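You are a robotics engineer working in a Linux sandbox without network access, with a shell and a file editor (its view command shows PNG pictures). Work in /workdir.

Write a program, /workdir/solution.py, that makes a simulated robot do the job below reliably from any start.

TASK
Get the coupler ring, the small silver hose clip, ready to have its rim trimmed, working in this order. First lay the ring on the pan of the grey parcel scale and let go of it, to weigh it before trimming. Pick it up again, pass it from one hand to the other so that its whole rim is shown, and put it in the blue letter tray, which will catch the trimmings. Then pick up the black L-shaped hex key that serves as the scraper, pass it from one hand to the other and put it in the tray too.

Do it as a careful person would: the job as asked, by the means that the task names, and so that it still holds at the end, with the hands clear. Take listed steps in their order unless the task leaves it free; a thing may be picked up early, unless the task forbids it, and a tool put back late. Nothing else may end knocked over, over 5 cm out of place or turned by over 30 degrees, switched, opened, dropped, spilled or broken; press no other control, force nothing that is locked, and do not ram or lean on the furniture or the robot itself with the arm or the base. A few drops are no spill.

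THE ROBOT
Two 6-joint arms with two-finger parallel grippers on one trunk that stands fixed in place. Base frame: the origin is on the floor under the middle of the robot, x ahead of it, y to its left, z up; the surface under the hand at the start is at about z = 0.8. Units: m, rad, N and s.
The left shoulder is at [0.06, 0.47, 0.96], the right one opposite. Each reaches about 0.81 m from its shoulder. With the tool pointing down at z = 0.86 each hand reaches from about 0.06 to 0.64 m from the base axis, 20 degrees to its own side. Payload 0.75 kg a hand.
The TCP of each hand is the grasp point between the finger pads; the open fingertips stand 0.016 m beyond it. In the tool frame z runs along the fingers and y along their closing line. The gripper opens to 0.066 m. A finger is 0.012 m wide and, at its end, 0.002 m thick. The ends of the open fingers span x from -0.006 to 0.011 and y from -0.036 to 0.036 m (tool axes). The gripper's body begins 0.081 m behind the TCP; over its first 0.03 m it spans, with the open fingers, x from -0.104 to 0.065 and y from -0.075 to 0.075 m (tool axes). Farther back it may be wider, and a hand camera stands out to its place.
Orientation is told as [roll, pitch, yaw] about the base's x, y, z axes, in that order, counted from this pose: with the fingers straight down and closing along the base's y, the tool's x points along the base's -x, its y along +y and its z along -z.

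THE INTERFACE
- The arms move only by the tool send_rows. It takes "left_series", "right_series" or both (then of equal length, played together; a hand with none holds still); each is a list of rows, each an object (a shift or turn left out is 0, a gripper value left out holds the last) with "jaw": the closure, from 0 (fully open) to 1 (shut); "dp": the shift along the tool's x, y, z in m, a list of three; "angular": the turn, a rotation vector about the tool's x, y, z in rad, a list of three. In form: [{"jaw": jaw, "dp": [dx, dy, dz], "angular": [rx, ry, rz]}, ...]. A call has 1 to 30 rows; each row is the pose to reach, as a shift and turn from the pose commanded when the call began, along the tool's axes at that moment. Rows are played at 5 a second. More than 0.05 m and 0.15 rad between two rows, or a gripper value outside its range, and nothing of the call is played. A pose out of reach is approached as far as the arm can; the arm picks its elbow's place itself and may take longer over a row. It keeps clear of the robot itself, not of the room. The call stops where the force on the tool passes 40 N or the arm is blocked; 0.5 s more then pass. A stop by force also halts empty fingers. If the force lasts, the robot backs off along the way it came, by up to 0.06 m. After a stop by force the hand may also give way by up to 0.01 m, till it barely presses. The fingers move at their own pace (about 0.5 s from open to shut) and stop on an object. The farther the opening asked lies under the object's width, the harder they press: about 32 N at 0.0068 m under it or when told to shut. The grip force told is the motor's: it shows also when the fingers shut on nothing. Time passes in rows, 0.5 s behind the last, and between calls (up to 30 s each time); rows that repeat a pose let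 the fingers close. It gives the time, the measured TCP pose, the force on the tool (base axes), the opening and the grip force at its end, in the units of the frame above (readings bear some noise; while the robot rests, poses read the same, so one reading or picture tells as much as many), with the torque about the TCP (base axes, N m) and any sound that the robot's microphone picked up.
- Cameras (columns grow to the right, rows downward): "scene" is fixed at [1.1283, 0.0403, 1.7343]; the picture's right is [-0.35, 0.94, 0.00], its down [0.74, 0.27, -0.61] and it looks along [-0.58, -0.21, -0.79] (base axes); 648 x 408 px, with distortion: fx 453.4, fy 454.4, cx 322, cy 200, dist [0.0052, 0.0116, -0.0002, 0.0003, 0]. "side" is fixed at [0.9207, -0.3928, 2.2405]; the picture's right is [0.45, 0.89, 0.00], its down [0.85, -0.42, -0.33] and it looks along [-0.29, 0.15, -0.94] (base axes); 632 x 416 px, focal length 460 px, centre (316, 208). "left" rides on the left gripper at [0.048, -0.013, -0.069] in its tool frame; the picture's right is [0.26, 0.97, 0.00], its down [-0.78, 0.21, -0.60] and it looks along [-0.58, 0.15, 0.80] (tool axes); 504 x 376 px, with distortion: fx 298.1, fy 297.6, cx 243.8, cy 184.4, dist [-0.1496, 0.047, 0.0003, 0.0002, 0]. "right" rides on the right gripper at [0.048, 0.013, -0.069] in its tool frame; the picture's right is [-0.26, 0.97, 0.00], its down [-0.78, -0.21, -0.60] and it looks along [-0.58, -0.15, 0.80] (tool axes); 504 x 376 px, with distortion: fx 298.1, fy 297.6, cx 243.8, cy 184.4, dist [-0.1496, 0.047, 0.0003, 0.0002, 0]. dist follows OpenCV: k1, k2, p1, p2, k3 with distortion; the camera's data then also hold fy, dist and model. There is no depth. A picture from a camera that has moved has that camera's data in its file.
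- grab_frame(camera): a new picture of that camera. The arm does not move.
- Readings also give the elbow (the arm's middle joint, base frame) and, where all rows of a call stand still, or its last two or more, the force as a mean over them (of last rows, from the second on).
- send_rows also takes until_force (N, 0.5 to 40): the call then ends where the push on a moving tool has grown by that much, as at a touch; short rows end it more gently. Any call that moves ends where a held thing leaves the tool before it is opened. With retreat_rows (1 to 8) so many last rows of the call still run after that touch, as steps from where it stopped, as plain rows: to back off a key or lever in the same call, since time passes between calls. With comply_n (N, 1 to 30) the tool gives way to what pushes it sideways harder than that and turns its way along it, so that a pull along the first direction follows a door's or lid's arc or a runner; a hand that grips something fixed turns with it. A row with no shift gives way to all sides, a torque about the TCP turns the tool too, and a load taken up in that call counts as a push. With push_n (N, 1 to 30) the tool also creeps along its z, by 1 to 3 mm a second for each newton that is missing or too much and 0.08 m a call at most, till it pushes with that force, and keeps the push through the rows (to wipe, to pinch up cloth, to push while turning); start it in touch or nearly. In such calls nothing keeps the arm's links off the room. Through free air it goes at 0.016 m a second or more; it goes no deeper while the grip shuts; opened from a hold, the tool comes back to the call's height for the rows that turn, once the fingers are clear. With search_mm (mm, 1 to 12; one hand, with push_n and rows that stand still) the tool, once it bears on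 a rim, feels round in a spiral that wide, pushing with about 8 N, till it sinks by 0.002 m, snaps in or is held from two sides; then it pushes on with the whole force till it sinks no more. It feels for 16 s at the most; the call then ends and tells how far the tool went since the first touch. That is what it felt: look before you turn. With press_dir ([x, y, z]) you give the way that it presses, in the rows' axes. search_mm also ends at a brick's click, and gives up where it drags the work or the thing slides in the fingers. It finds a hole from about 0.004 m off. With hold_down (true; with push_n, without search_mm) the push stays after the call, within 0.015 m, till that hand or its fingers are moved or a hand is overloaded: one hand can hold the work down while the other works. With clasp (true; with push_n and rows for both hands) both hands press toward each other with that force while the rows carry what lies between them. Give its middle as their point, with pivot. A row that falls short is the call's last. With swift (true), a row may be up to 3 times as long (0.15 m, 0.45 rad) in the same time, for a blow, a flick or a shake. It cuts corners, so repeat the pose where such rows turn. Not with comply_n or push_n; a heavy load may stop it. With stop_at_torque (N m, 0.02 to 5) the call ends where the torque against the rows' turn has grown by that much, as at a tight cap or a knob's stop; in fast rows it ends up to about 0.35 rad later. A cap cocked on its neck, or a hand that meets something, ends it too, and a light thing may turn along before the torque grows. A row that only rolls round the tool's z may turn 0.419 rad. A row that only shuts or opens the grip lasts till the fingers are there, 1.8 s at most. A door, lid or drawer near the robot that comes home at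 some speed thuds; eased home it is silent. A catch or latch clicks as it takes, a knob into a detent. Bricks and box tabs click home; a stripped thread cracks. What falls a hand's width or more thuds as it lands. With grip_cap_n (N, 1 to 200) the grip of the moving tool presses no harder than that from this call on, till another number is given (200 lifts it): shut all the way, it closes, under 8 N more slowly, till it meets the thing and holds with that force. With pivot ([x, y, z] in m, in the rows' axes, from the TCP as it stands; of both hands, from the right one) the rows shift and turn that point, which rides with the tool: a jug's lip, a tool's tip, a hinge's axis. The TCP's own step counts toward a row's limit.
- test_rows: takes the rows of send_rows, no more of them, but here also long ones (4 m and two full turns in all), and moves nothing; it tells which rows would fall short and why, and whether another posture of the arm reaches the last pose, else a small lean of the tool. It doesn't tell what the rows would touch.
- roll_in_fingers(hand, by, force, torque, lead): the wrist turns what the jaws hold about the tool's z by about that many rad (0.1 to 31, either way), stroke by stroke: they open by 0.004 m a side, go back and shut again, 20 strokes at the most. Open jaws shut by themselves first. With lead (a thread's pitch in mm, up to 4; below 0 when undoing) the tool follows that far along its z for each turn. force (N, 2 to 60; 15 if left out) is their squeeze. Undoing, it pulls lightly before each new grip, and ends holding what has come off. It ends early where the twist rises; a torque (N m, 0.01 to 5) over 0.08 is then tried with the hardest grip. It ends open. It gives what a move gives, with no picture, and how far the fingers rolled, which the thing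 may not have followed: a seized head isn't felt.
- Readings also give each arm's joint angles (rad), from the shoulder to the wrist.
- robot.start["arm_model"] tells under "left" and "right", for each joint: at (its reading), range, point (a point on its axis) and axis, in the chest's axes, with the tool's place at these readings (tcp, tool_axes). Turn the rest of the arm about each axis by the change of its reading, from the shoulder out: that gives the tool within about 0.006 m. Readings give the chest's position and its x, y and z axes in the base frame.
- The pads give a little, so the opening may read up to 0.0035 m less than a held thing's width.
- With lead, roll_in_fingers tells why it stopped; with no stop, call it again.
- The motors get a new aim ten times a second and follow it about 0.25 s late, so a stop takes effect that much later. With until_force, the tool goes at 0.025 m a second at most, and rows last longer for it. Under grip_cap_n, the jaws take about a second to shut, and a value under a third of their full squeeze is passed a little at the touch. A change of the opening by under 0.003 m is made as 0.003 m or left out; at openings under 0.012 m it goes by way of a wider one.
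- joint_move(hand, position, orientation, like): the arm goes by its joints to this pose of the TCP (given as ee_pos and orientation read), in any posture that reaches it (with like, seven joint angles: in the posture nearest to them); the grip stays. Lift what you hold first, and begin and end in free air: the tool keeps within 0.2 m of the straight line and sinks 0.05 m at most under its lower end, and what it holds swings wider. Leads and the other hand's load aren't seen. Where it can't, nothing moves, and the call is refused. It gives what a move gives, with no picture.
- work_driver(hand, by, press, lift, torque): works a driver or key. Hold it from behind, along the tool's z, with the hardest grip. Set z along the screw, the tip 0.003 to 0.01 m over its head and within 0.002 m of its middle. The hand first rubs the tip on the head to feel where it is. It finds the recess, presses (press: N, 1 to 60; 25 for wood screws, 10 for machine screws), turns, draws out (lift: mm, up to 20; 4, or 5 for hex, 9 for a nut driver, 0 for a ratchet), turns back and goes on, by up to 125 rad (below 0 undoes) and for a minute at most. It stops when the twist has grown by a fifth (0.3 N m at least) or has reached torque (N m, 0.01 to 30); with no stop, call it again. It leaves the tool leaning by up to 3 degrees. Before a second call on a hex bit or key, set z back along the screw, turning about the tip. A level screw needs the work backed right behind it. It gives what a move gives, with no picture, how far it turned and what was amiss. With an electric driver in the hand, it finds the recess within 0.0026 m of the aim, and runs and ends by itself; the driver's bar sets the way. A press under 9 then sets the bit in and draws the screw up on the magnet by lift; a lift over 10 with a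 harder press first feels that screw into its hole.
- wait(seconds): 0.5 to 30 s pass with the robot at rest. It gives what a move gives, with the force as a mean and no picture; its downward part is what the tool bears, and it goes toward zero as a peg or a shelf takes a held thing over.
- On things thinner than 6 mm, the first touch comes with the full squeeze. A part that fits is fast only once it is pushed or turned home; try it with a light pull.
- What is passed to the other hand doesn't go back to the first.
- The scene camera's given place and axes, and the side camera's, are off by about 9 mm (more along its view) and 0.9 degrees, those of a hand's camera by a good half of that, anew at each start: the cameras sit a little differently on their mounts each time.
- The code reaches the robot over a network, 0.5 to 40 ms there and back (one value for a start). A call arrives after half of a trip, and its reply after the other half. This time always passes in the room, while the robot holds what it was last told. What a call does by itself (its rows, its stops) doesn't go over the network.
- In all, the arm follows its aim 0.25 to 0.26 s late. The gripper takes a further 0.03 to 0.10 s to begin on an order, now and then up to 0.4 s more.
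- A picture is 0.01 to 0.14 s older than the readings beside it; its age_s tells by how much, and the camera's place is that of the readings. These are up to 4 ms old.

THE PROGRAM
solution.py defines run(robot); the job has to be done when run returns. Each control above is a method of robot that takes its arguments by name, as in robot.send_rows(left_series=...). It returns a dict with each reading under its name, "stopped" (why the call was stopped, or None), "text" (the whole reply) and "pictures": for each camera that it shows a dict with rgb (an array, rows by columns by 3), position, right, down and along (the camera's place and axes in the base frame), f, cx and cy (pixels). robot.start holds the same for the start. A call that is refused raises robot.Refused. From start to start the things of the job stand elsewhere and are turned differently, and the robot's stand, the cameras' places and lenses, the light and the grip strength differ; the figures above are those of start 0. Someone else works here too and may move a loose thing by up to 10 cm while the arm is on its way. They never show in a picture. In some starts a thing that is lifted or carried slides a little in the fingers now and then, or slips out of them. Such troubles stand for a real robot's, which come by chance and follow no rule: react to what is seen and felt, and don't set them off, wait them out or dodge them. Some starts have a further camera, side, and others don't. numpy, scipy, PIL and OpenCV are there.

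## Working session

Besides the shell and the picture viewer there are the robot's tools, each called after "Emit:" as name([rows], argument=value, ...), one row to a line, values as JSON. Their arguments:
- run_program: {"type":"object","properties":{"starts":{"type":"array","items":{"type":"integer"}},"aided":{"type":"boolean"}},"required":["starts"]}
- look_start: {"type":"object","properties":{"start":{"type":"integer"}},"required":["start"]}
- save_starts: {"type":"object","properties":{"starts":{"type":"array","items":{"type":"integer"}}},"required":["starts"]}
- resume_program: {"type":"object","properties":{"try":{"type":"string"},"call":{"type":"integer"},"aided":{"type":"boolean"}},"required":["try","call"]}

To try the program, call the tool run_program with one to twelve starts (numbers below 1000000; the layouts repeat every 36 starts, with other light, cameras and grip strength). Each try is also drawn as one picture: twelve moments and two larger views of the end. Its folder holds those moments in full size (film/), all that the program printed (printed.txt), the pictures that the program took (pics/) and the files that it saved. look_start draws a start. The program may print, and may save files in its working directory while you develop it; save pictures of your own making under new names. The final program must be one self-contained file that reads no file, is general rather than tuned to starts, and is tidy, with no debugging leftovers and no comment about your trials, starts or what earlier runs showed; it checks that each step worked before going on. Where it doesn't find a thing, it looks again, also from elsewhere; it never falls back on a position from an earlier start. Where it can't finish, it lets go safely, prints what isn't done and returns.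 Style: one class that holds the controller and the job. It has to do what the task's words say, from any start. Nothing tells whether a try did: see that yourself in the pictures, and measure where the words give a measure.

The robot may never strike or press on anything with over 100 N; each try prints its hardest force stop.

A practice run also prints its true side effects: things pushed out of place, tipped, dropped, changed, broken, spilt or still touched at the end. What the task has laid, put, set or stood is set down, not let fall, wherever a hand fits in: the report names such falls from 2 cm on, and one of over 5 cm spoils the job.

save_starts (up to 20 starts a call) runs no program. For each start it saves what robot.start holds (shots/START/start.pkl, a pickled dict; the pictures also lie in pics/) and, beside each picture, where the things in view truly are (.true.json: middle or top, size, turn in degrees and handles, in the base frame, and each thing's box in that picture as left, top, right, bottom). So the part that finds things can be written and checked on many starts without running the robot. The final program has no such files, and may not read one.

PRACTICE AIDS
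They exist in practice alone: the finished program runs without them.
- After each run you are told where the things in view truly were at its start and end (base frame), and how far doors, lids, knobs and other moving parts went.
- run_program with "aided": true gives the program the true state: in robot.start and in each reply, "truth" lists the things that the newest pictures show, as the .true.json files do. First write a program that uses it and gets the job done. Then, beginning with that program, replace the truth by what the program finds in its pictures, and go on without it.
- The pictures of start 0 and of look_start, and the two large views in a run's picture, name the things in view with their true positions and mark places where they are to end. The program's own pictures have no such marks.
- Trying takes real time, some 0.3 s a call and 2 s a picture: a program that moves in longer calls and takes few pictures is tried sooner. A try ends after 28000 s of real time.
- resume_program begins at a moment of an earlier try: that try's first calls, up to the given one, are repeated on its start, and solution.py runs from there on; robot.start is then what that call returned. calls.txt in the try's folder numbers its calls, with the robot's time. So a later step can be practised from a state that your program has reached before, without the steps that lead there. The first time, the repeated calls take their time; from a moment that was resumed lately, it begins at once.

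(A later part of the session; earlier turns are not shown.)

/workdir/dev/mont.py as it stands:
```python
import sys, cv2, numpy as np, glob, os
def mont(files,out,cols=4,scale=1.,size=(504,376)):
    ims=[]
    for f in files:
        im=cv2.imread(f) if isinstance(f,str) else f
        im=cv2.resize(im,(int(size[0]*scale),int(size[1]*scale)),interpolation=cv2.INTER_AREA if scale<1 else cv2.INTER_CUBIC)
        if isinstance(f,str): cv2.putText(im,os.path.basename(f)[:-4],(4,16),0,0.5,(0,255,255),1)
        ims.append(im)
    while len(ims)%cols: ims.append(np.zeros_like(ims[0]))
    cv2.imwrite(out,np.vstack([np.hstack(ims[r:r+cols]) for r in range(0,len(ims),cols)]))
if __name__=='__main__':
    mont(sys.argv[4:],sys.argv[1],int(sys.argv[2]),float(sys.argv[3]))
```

View /workdir/v/a.png

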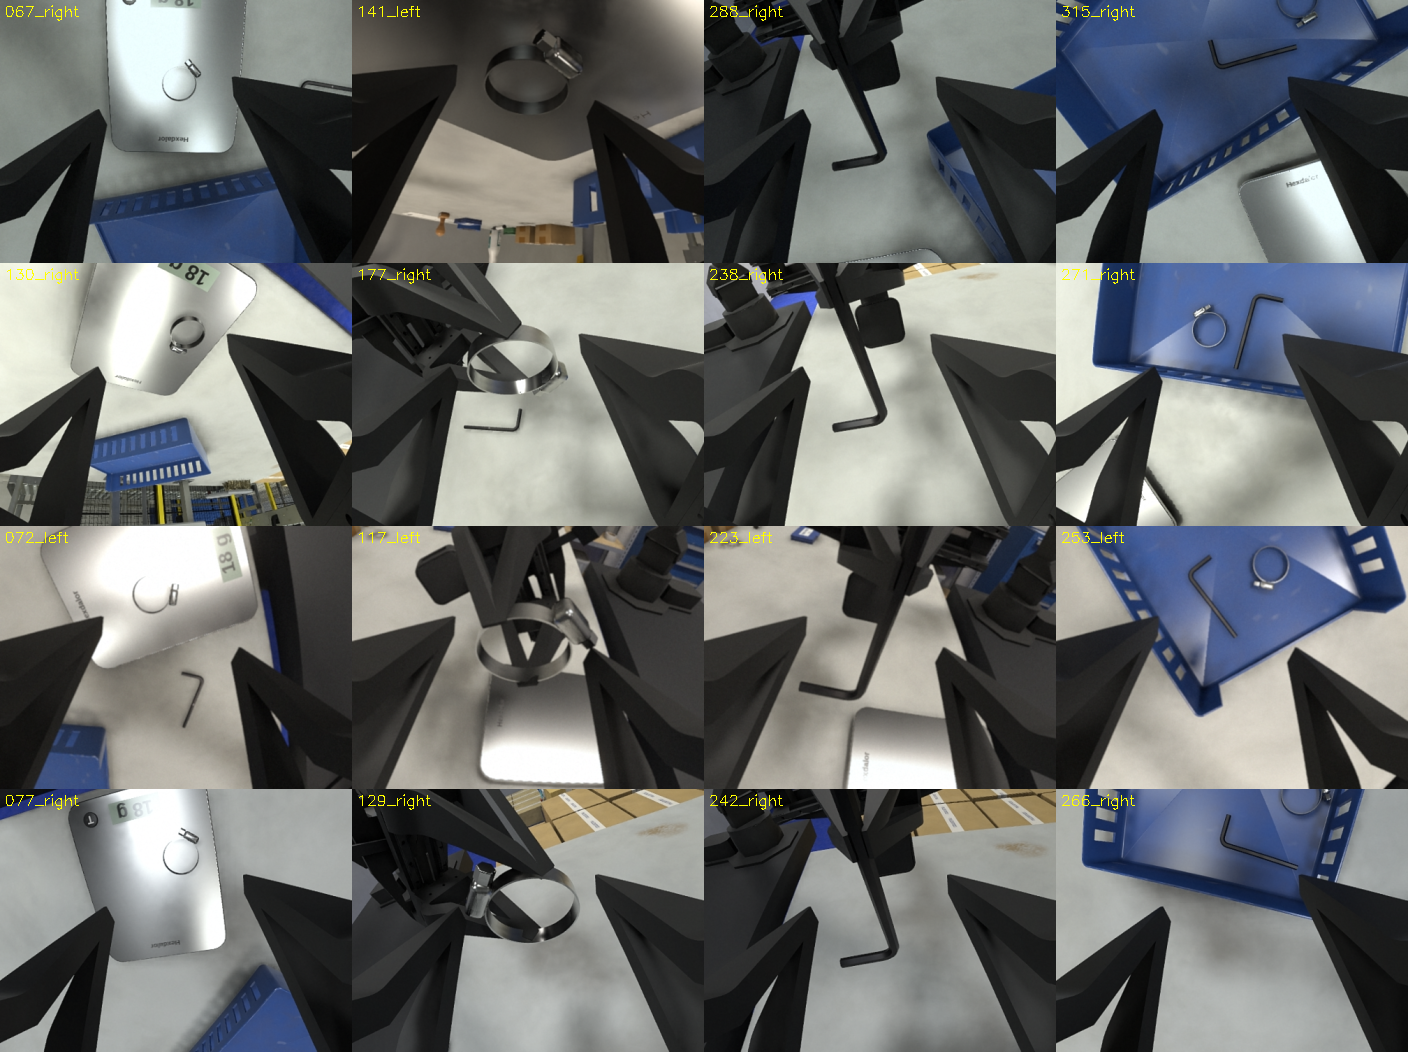

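View /workdir/v/b.png

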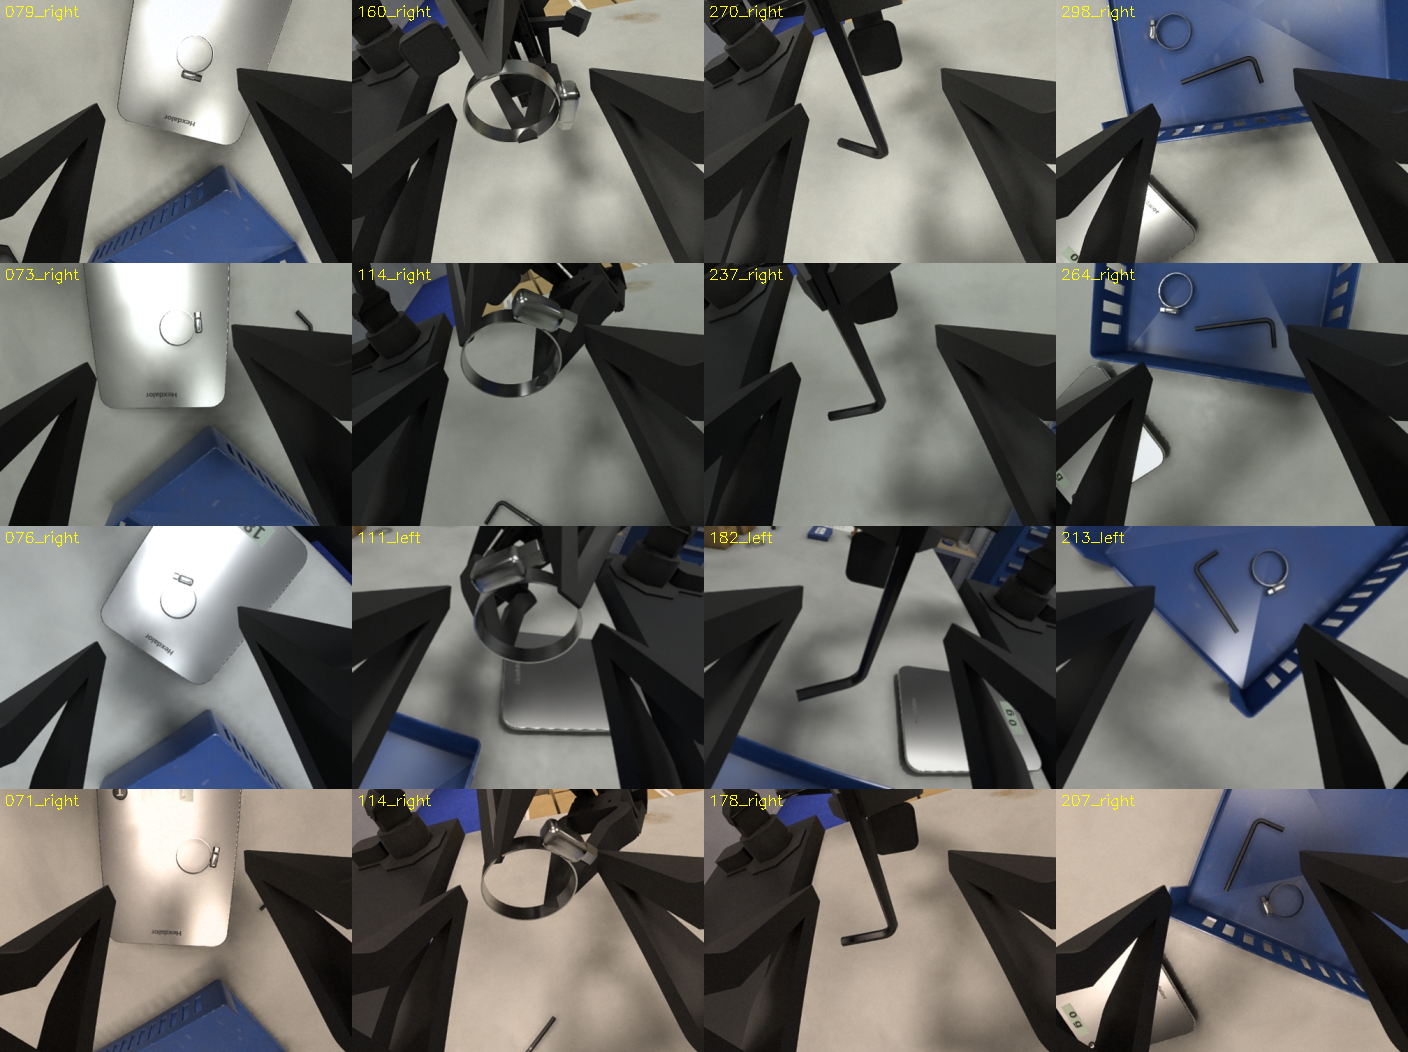

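View /workdir/v/c.png

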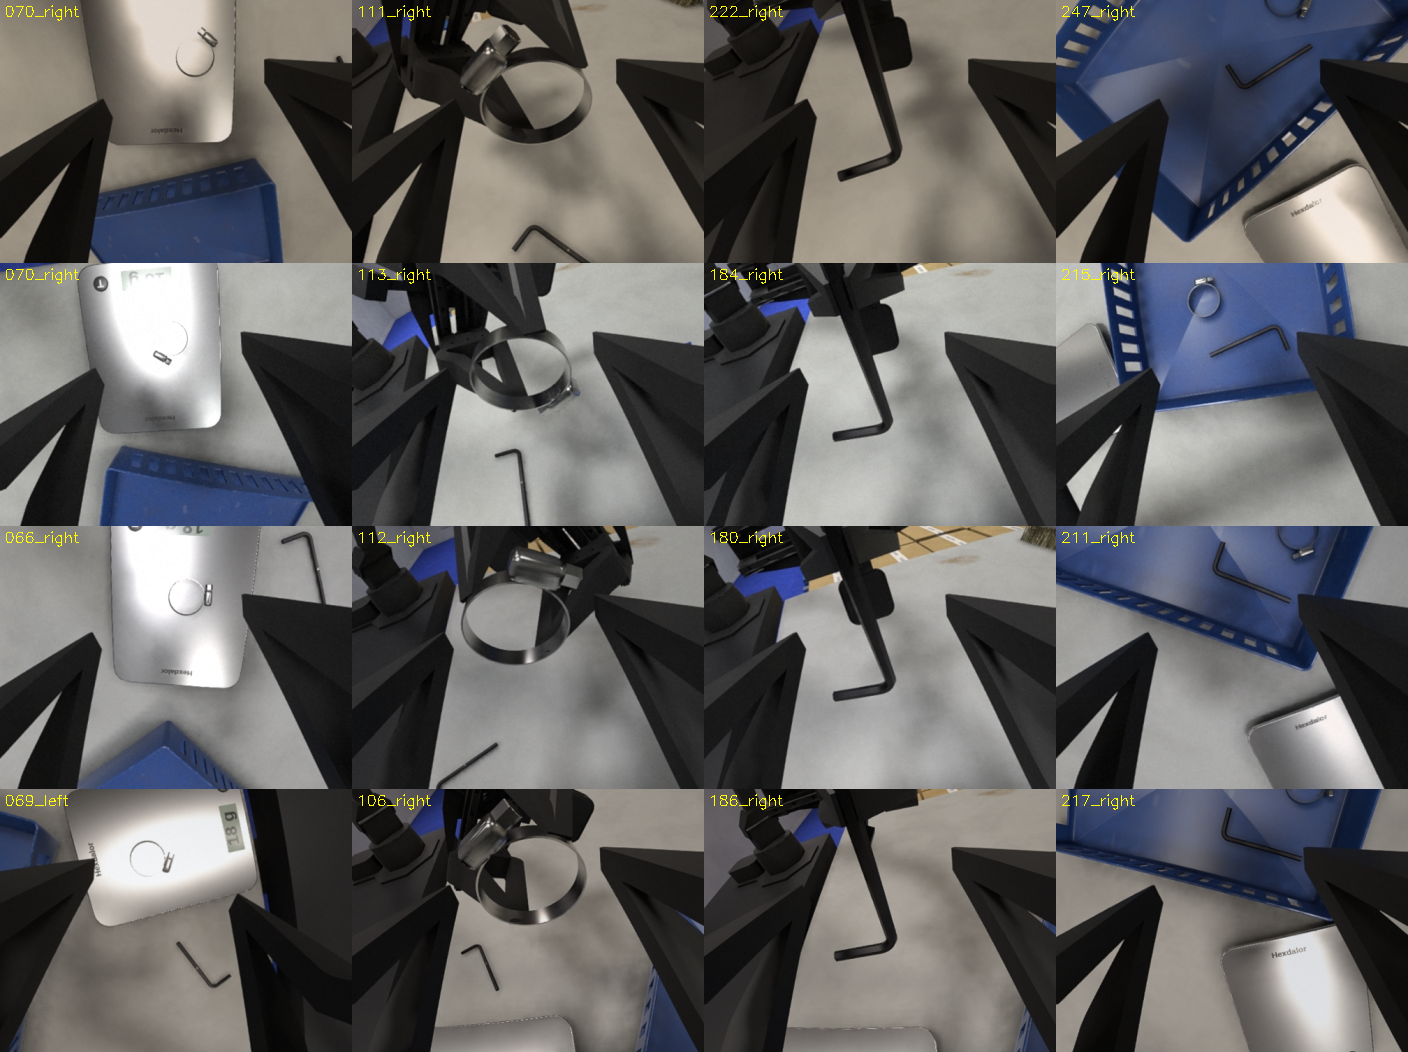

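```bash
cd /workdir && ls runs/039_start1081/pics/*.png | xargs -n1 basename | tr '\n' ' '; echo; ls runs/039_start1084/pics/*.png | xargs -n1 basename | tr '\n' ' '; sed -n 1,260p src/e_job.py
```

```text
000_left.png 000_right.png 000_scene.png 000_side.png 002_left.png 004_right.png 005_scene.png 009_right.png 010_right.png 013_right.png 015_right.png 019_left.png 022_left.png 026_left.png 029_left.png 033_left.png 035_left.png 037_left.png 049_left.png 050_scene.png 054_left.png 067_right.png 070_right.png 077_left.png 079_left.png 081_left.png 103_right.png 108_left.png 111_left.png 113_left.png 132_right.png 137_left.png 139_left.png 141_left.png 162_scene.png 164_right.png 165_right.png 168_right.png 171_right.png 176_left.png 178_left.png 180_left.png 184_right.png 188_left.png 191_left.png 195_left.png 206_left.png 210_left.png 214_right.png 216_right.png 218_right.png 222_right.png 228_scene.png 231_right.png 246_right.png 251_left.png 253_left.png 255_left.png 258_left.png 276_right.png 280_right.png 284_right.png 286_right.png 288_right.png 294_scene.png 311_right.png 313_right.png 315_right.png 
000_left.png 000_right.png 000_scene.png 000_side.png 002_left.png 004_right.png 005_scene.png 009_right.png 010_right.png 013_right.png 017_right.png 021_left.png 023_left.png 026_left.png 029_left.png 032_left.png 036_left.png 038_left.png 040_left.png 053_left.png 054_scene.png 056_left.png 074_right.png 077_right.png 081_right.png 084_right.png 086_right.png 088_right.png 093_right.png 095_right.png 097_right.png 108_right.png 109_scene.png 111_right.png 128_right.png 130_right.png 134_right.png 139_left.png 141_left.png 143_left.png 160_left.png 166_left.png 171_right.png 174_right.png 177_right.png 185_scene.png 188_right.png 202_right.png 204_right.png 209_left.png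 211_left.png 214_left.png 231_right.png 233_right.png 236_right.png 238_right.png 245_scene.png 267_right.png 269_right.png 271_right.png 
# ---------------------------------------------------------------- the controller and the job

class RingAndKeyJob:
    """Drives the two arms through the job. A step that goes wrong raises RuntimeError and is tried again."""

    def __init__(self, robot):
        self.robot = robot
        self.ring, self.key, self.scale, self.tray = describe_things()
        self.tool, self.opening, self.upward_force = {}, {}, {}
        self.read(robot.start)
        self.aim = dict(self.tool)
        self.lag = {hand: JOINT_LAG.copy() for hand in HANDS}
        self.held, self.in_hand, self.mount = (dict.fromkeys(HANDS) for _ in range(3))
        self.camera_on_tool = {hand: np.linalg.inv(self.tool[hand]) @ make_view(robot.start["pictures"][hand]).pose
                               for hand in HANDS}
        self.scene_error = np.zeros(3)

    # ---- the job

    def run(self):
        steps = [("getting ready", self.get_ready),
                 ("weighing the ring", self.weigh_ring),
                 ("passing the ring and putting it in the tray", lambda: self.deliver(self.ring)),
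                 ("passing the key and putting it in the tray", lambda: self.deliver(self.key)),
                 ("checking the tray", self.check_tray)]
        while steps and self.attempt(*steps[0]):
            print("Done:", steps.pop(0)[0])
        self.attempt("clearing the hands", self.clear_hands)
        if steps:
            print("Not done:", "; ".join(name for name, _ in steps))

    def attempt(self, name, step):
        for number in range(ATTEMPTS):
            try:
                if number:
                    self.recover(afresh=number % 3 == 0)
                step()
                return True
            except (RuntimeError, ValueError, cv2.error, self.robot.Refused) as trouble:
                print(f"Trouble in {name}: {trouble}")
            if max(self.ring.searches, self.key.searches) >= SEARCHES:
                break
        return False

    def get_ready(self):
        for hand in HANDS:
            self.take_aim(hand)
            self.calibrate(hand)
        scene = self.look("scene")
        self.find_boxes(scene)
        for thing in (self.ring, self.key):
            thing.pose = self.scene_guesses(scene, thing)[0]

    def weigh_ring(self):
        ring = self.ring
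        hand = self.holder(ring)
        giver = OTHER[self.tray_hand(ring)]
        if hand is None:
            self.find(ring)
            # The hand that is to pass the ring on weighs it too, unless it would have to take it at a steep tilt.
            grips = {h: self.plan_grip(h, ring) for h in HANDS}
            hand = min(HANDS, key=lambda h: self.plan_place(h, ring, self.scale).cost
                       + min(2 * grips[h].cost, TOO_COSTLY) + (h != giver or grips[h].tilt > 0.6) * 0.4 * TOO_COSTLY)
            self.survey(hand, self.scale)
            self.fetch(hand, ring, tilt=min(self.plan_place(hand, ring, self.scale).tilt, 0.6))
        self.put(hand, ring, self.scale, giver)
        self.read(self.robot.wait(seconds=3))

    def deliver(self, thing):
        if self.holder(thing) is None:
            self.find(thing)
            if thing.receiver and self.plan_grip(thing.receiver, thing).cost < TOO_COSTLY:
                self.survey(thing.receiver, self.tray)
                self.pick_up(thing.receiver, thing)
            elif thing.receiver and self.lies_in(thing, self.tray):
                return
            else:
                receiver = min(HANDS, key=lambda h: 2 * self.plan_place(h, thing, self.tray).cost
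                               + min(self.plan_grip(OTHER[h], thing, for_passing=True).cost, TOO_COSTLY))
                self.survey(receiver, self.tray)
                thing.receiver = None
                self.fetch(OTHER[receiver], thing, for_passing=True)
        if self.holder(thing) != thing.receiver:
            self.hand_over(self.holder(thing), thing)
        self.put(thing.receiver, thing, self.tray)

    def check_tray(self):
        for thing in (self.ring, self.key):
            if self.holder(thing) is None:
                self.find(thing)
            if self.holder(thing) or not self.lies_in(thing, self.tray):
                self.deliver(thing)

    def recover(self, afresh):
        """After trouble the hands draw back; to begin afresh, they lay down what they hold and look about."""
        for hand in HANDS:
            if self.held[hand] is None:
                self.set_opening(hand, min(self.opening[hand] + 0.016, FULL_OPENING))
                self.withdraw(hand)
        for hand in HANDS:
            if self.held[hand]:
                self.withdraw(hand)
        if afresh:
            self.clear_hands()
            self.find_boxes(self.look("scene"))

    def clear_hands(self):
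        for hand in HANDS:
            if self.held[hand]:
                self.set_aside(hand, self.held[hand], hand)
            self.park(hand)

    # ---- picking up, passing and setting down

    def fetch(self, hand, thing, tilt=0.0, for_passing=False):
        """Gets the thing into the hand; where it lies awkwardly for that, it is first laid better."""
        if self.plan_grip(hand, thing, for_passing).cost > TOO_COSTLY:
            mover = min(HANDS, key=lambda h: self.plan_grip(h, thing).cost + (h != hand) * TOO_COSTLY / 2)
            self.pick_up(mover, thing)
            self.set_aside(mover, thing, hand)
            self.find(thing)
        self.pick_up(hand, thing, tilt, for_passing)

    def pick_up(self, hand, thing, tilt=0.0, for_passing=False):
        self.make_room(hand)
        thing.sought_by.append(hand)
        plan = self.plan_grip(hand, thing, for_passing, tilt)
        standoffs = [0.1, 0.04, 0.014]
        for _ in range(8):
            if plan.cost > 3.5 * TOO_COSTLY:
                raise RuntimeError(f"the {hand} hand can't get at the {thing.name}")
            if not standoffs:
                break
            standoff = standoffs[0]
            self.set_opening(hand, FULL_OPENING if standoff > 0.02 else thing.opening)
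            back = UP + 0.25 * plan.pose[:3, 0] - 0.6 * plan.pose[:3, 2] * [1, 1, 0]
            self.move(hand, shifted(plan.pose, standoff * back), 0.005 + 0.05 * standoff)
            self.look_closer(hand, thing, standoff)
            before, plan = plan, self.plan_grip(hand, thing, for_passing, tilt, plan.pose if standoff < 0.1 else None)
            if angle_between(before.pose, plan.pose) > 0.25 and standoff < 0.1:
                standoffs = [0.04, 0.014]
            elif distance(before.pose, plan.pose) < 0.004 + 0.4 * standoff:
                standoffs.pop(0)
        else:
            raise RuntimeError(f"the {hand} hand doesn't settle over the {thing.name}")
        thing.missed.append(np.linalg.inv(thing.pose) @ plan.pose)
        self.touch_down(hand, plan.pose, 0.012, -0.001)
        if self.tool[hand][2, 3] > plan.pose[2, 3] + thing.height + 0.006:
            raise RuntimeError(f"the {hand} hand met something above the {thing.name}")
        self.grasp(hand, thing, np.linalg.inv(plan.pose) @ thing.pose)
        if plan.pose[0, 3] < CARRY_X - 0.02:
            # Things are carried over the table and not along its edge.
            self.move(hand, shifted(plan.pose, 0.045 * UP), 0.015)
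            over_table = pose_of([CARRY_X, plan.pose[1, 3], CARRY_Z], plan.pose[:3, :3])
            self.move(hand, pulled_in(hand, over_table, EASY_STRETCH), 0.02)
        self.withdraw(hand)
        self.look_at_hold(hand)

    def tip_over(self, ring):
        """Pushes a ring that stands on its edge over with the fingertips, the way that has most room."""
        middle, axis = self.lying(ring, ring.pose)[:3, 3], unit(ring.pose[:3, 2] * [1, 1, 0])
        options = []
        for hand, way in product(HANDS, (axis, -axis)):
            turns = grid(span(np.pi, np.pi / 8), span(0.45, 0.15))
            rotations = np.array([tool_rotation(yaw_of(way) + turned, tilt) for turned, tilt in turns])
            starts = pose_of(middle - 0.045 * way + 0.018 * UP - rotations @ [PAD_MIDDLE, 0, TIP_Z], rotations)
            costs = 4 * np.sin(turns[:, 0]) ** 2 + (turns[:, 1] / 0.3) ** 2 + strain(hand, shifted(starts, 0.07 * way))
            plan = self.best_plan(hand, ring, starts, costs, middle[2] - ring.height / 2, 0.016)
            room = min(beside for beside, top in self.obstacles(middle + 0.03 * way, ring) if top > middle[2] - 0.003)
            options.append((plan.cost + min(excess(0.05 - room, 0.01), 20), hand, way, plan.pose))
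        cost, hand, way, start = min(options, key=lambda option: option[0])
        if cost < 3 * TOO_COSTLY:
            self.make_room(hand)
            self.set_opening(hand, 0.016)
            for goal in (shifted(start, 0.07 * UP), start, shifted(start, 0.07 * way)):
                self.move(hand, goal, 0.006)
            self.withdraw(hand)
            ring.pose, ring.laid = self.lying(ring, shifted(ring.pose, 0.025 * way)), False

    def hand_over(self, giver, thing):
        receiver = OTHER[giver]
        pitch = self.taking_pitch(receiver, thing)
        self.set_opening(receiver, FULL_OPENING)
        self.make_room(giver)
        for _ in range(3):
            offered, grip = self.plan_meeting(giver, thing, pitch)
            self.move(giver, offered, 0.015)
            if self.look_at_hold(giver) < 0.2:
                break
        else:
            raise RuntimeError(f"the {thing.name} keeps turning in the {giver} hand")
        thing.meetings.append(offered[:3, 3])
        seen = self.tool[giver] @ self.in_hand[giver]
        self.move(receiver, seen @ grip @ pose_of([0.02, 0, -0.13]), 0.03)
        swing, roll = (0.2, 0.0) if thing is self.ring else (0.0, KEY_ROLL)
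        seen = self.watch(receiver, seen, grip @ pose_of([0.02, 0, -0.085]), 0.04, swing, 4 * roll)
        if thing is self.key:
            # How the key is pitched in the fingers shows only from aside.
            asides = [twist(x=angle) @ grip @ pose_of([0.02, 0, -0.075]) for angle in (-0.45, 0.45)]
            aside = min(asides, key=lambda stance: 100 * (seen @ stance)[0, 3] + strain(receiver, seen @ stance))
            seen = self.watch(receiver, seen, aside, 0.018, 0.4, roll, (0.06, 0.15, 0.015))
        seen = self.watch(receiver, seen, grip @ pose_of([0, 0, -0.04]), 0.018, swing, roll)
        for _ in range(3):
            seen = self.watch(receiver, seen, grip, 0.008, swing, 0.0)
            if distance(seen @ grip, self.tool[receiver]) < 0.003:
                break
        self.grasp(receiver, thing, np.linalg.inv(self.tool[receiver]) @ seen)
        self.held[giver], thing.receiver = None, receiver
        self.set_opening(giver, FULL_OPENING)
        self.withdraw(giver)
        self.park(giver)

    def put(self, hand, thing, box, for_hand=None):
        """Sets the held thing down on the scale or in the tray and sees that it lies there."""
        self.make_room(hand)
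        self.track(box)
        self.set_down(hand, thing, box, for_hand)
        laid = thing.pose
        self.find(thing)
        surveyed = box.surveys.get(hand, box.pose)
        thing.pose, box.pose = shifted(thing.pose, (surveyed - box.pose)[:3, 3]), surveyed
        miss = (to_base(laid, thing.middle) - middle_of(thing)) * [1, 1, 0]
        # A small miss tells how differently the hand reads places down there, not that the thing has moved.
        stayed = np.linalg.norm(miss) < 0.04
        if not self.lies_in(thing, box):
            if stayed:
                box.surveys[hand] = shifted(surveyed, miss)
            raise RuntimeError(f"the {thing.name} hasn't come to lie in its place at the {box.name}")
        if stayed:
            thing.pose = shifted(thing.pose, miss)

    def set_aside(self, hand, thing, for_hand):
        self.make_room(hand)
        self.set_down(hand, thing, None, for_hand)

    def set_down(self, hand, thing, box, for_hand):
        for each in (self.scale, self.tray):
            each.pose = each.surveys.get(hand, each.pose)
        for _ in range(3):
            plan = self.plan_place(hand, thing, box, self.in_hand[hand], for_hand)
            if plan.cost > 3 * TOO_COSTLY:
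                raise RuntimeError(f"the {hand} hand can't reach a place for the {thing.name}")
            self.move(hand, shifted(plan.pose, 0.09 * UP), 0.02)
            if self.look_at_hold(hand) < 0.15:
                break
        self.touch_down(hand, plan.pose, 0.025, 0.005)
        if self.tool[hand][2, 3] > plan.pose[2, 3] + 0.019:
            raise RuntimeError(f"the {hand} hand met something on its way down")
        self.held[hand], thing.laid = None, True
        thing.pose = self.lying(thing, self.tool[hand] @ self.in_hand[hand])
        self.set_opening(hand, min(self.opening[hand] + 0.016, FULL_OPENING))
        self.withdraw(hand)

    def grasp(self, hand, thing, in_hand):
        for _ in range(3):
            if self.set_opening(hand, 0.0):
                break
        if not thing.widths[0] < self.opening[hand] < thing.widths[1]:
            raise RuntimeError(f"the {hand} hand shut to {self.opening[hand]:.4f} m, so not on the {thing.name}")
```

```bash
cd /workdir && P=runs/039_start1081/pics; python3 dev/mont.py v/a.png 5 0.6 $P/{081_left,103_right,113_left,132_right,141_left,162_scene,164_right,171_right,180_left,184_right,195_left,206_left,210_left,218_right,222_right}.png; P=runs/039_start1084/pics;  python3 dev/mont.py v/b.png 5 0.6 $P/{056_left,074_right,077_right,081_right,088_right,097_right,108_right,111_right,128_right,130_right}.png; sed -n '66,185p' runs/039_start1081/calls.txt | awk '{printf "%s:%s:%s  ", $1,$2,$4}'; grep -n "^ATTEMPTS\|^SEARCHES" src/*.py
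```

```text
66:115.6:grab_frame  67:116.7:send_rows  68:117.4:send_rows  69:118.1:send_rows  70:118.8:send_rows  71:119.5:send_rows  72:120.2:send_rows  73:121.0:send_rows  74:122.4:send_rows  75:124.4:send_rows  76:125.2:joint_move  77:127.7:wait  78:128.6:send_rows  79:130.5:send_rows  80:131.6:send_rows  81:136.1:send_rows  82:136.8:send_rows  83:140.2:send_rows  84:140.2:grab_frame  85:148.1:send_rows  86:149.2:send_rows  87:153.8:send_rows  88:153.8:grab_frame  89:155.9:send_rows  90:155.9:grab_frame  91:157.4:send_rows  92:157.4:grab_frame  93:158.5:send_rows  94:159.2:send_rows  95:159.9:send_rows  96:160.6:send_rows  97:161.3:send_rows  98:162.1:send_rows  99:162.8:send_rows  100:164.2:send_rows  101:165.9:send_rows  102:167.7:send_rows  103:168.5:joint_move  104:171.0:wait  105:171.9:send_rows  106:173.4:send_rows  107:177.9:send_rows  108:181.4:send_rows  109:181.5:grab_frame  110:189.2:send_rows  111:190.4:send_rows  112:194.9:send_rows  113:194.9:grab_frame  114:197.1:send_rows  115:197.1:grab_frame  116:198.6:send_rows  117:198.6:grab_frame  118:199.7:send_rows  119:200.4:send_rows  120:201.1:send_rows  121:201.8:send_rows  122:202.5:send_rows  123:203.2:send_rows  124:203.9:send_rows  125:204.6:send_rows  126:205.3:send_rows  127:206.7:send_rows  128:209.0:send_rows  129:209.7:joint_move  130:212.2:wait  131:213.3:send_rows  132:215.0:send_rows  133:216.1:send_rows  134:220.7:send_rows  135:221.4:send_rows  136:221.4:grab_frame  137:229.7:send_rows  138:229.7:grab_frame  139:230.6:grab_frame  140:233.4:send_rows  141:233.4:grab_frame  142:237.2:send_rows  143:238.1:send_rows  144:238.1:grab_frame  145:241.9:send_rows  146:243.0:send_rows  147:247.1:send_rows  148:247.1:grab_frame  149:249.8:send_rows  150:249.8:grab_frame  151:253.6:send_rows  152:253.6:grab_frame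  153:257.9:send_rows  154:261.2:send_rows  155:261.2:grab_frame  156:269.0:send_rows  157:273.5:send_rows  158:274.2:send_rows  159:274.3:grab_frame  160:276.4:send_rows  161:276.4:grab_frame  162:277.9:send_rows  163:279.0:send_rows  164:279.9:send_rows  165:279.9:grab_frame  166:280.9:send_rows  167:281.6:send_rows  168:282.4:send_rows  169:283.1:send_rows  170:283.8:send_rows  171:285.2:send_rows  172:286.7:send_rows  173:287.6:send_rows  174:289.3:send_rows  175:290.4:send_rows  176:290.4:grab_frame  177:297.1:send_rows  178:300.0:send_rows  179:300.0:grab_frame  180:305.1:send_rows  181:306.2:send_rows  182:307.7:send_rows  183:307.7:grab_frame  184:309.9:send_rows  185:309.9:grab_frame  src/a_geometry.py:59:ATTEMPTS = 12
src/a_geometry.py:60:SEARCHES = 4
```

View /workdir/v/a.png

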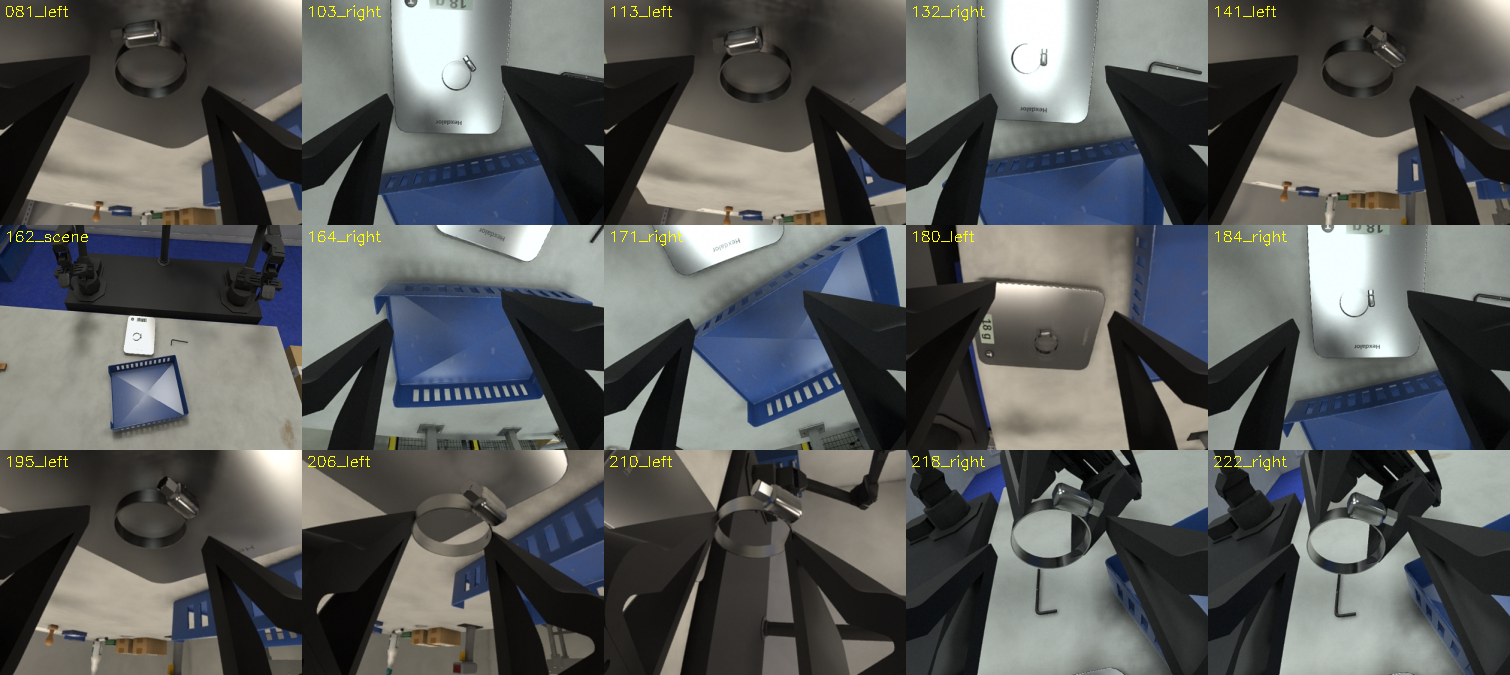

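View /workdir/v/b.png

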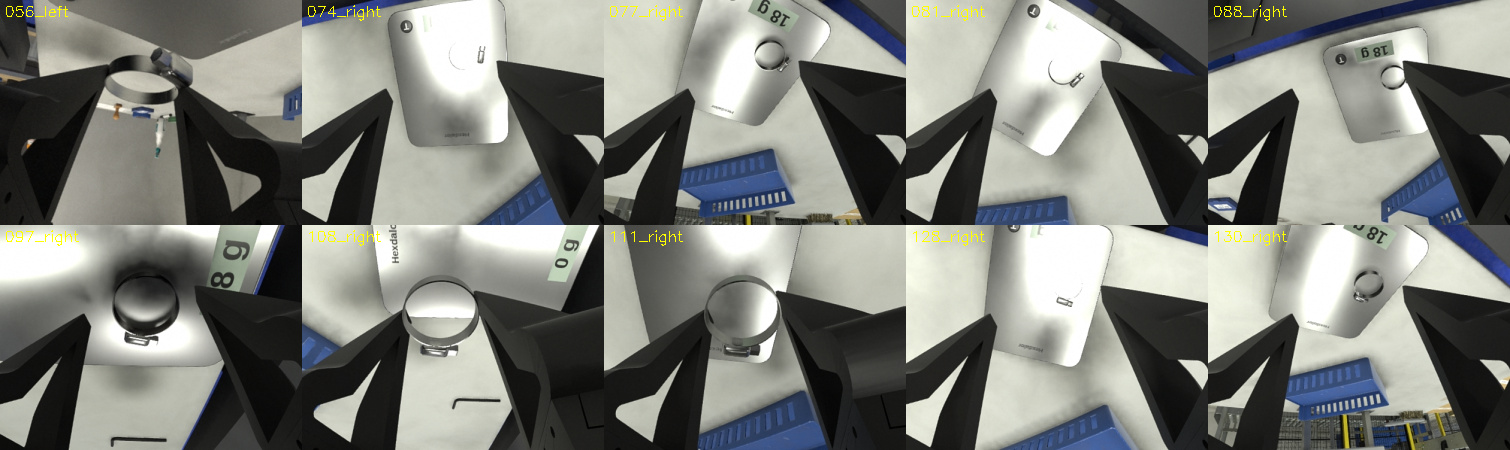

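```bash
cd /workdir && sed -n '260,$p' src/e_job.py | grep -n "def " ; grep -n "slipped" -B22 -A12 src/e_job.py | sed -n 1,120p
```

```text
5:    def holder(self, thing):
8:    def check_hold(self, hand):
17:    def surface_at(self, points):
23:    def lying(self, thing, pose):
28:    def lies_in(self, thing, box):
31:    def obstacles(self, points, apart_from):
44:    def best_plan(self, hand, thing, poses, costs, floors, opening, load=np.zeros((0, 3))):
60:    def plan_grip(self, hand, thing, for_passing=False, tilt=0.0, like=None):
78:    def plan_place(self, hand, thing, box, hold=None, for_hand=None):
111:    def spots_for(self, hand, box):
123:    def aside_cost(self, hand, for_hand, bodies, pivots):
131:    def crowding(self, spots):
140:    def tray_hand(self, thing):
143:    def taking_pitch(self, hand, thing):
147:    def likely_hold(self, thing, tilt):
151:    def plan_meeting(self, giver, thing, pitch):
174:    def meeting_shift(self, giver, thing, offered, grip):
194:    def look(self, camera):
203:    def calibrate(self, hand):
216:    def find_boxes(self, scene):
225:    def first_sight(self, box, scene, centre, half):
240:    def settle_turn(self, hand, box, fits):
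246:    def track(self, box):
256:    def measure(self, view, box, point):
268:    def measure_around(self, view, thing):
274:    def look_over(self, hand, box, turned):
283:    def survey(self, hand, box):
299:    def scene_guesses(self, scene, thing):
305:    def search_spots(self, thing):
320:    def find(self, thing):
328:    def search(self, thing):
354:    def look_down(self, spot, slant):
376:    def sight(self, view, thing, spot):
398:    def look_closer(self, hand, thing, standoff):
413:    def swung(self, hand, pose, most):
418:    def look_at_hold(self, hand):
431:    def watch(self, receiver, seen, stance, slack, swing, roll, tilts=None):
453:    def read(self, reply):
460:    def take_aim(self, hand):
467:    def play(self, hand, aims, **row_extras):
485:    def set_opening(self, hand, opening):
490:    def drive(self, hand, goal):
509:    def move(self, hand, goal, tolerance):
522:    def clear_path(self, hand, goal):
538:    def touch_down(self, hand, goal, start, ease):
566:    def withdraw(self, hand):
574:    def parking_pose(self, hand):
577:    def park(self, hand):
582:    def make_room(self, hand):
586:def run(robot):
250-        self.held[hand], thing.laid = None, True
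251-        thing.pose = self.lying(thing, self.tool[hand] @ self.in_hand[hand])
252-        self.set_opening(hand, min(self.opening[hand] + 0.016, FULL_OPENING))
253-        self.withdraw(hand)
254-
255-    def grasp(self, hand, thing, in_hand):
256-        for _ in range(3):
257-            if self.set_opening(hand, 0.0):
258-                break
259-        if not thing.widths[0] < self.opening[hand] < thing.widths[1]:
260-            raise RuntimeError(f"the {hand} hand shut to {self.opening[hand]:.4f} m, so not on the {thing.name}")
261-        self.held[hand], self.in_hand[hand] = thing, in_hand
262-        thing.laid, thing.roll, thing.missed, thing.sought_by = False, 0.0, [], []
263-
264-    def holder(self, thing):
265-        return next((hand for hand in HANDS if self.held[hand] is thing), None)
266-
267-    def check_hold(self, hand):
268-        thing = self.held[hand]
269-        if thing and self.opening[hand] < thing.widths[0] * 0.8:
270-            self.held[hand], thing.pose = None, self.lying(thing, self.tool[hand] @ self.in_hand[hand])
271-            self.read(self.robot.wait(seconds=2))
272:            raise RuntimeError(f"the {thing.name} slipped out of the {hand} hand")
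273-
274-    # ---- planning
275-
276-    def surface_at(self, points):
277-        height = np.full(np.shape(points)[:-1], TABLE_Z)
278-        for box in (self.scale, self.tray):
279-            height = np.where(beyond(box.pose, box.size[:2] / 2, points) < 0, TABLE_Z + box.floor, height)
280-        return height
281-
282-    def lying(self, thing, pose):
283-        """The pose that the thing takes when it lies flat below this one."""
284-        pose = levelled(pose, to_base(pose, thing.middle))
```

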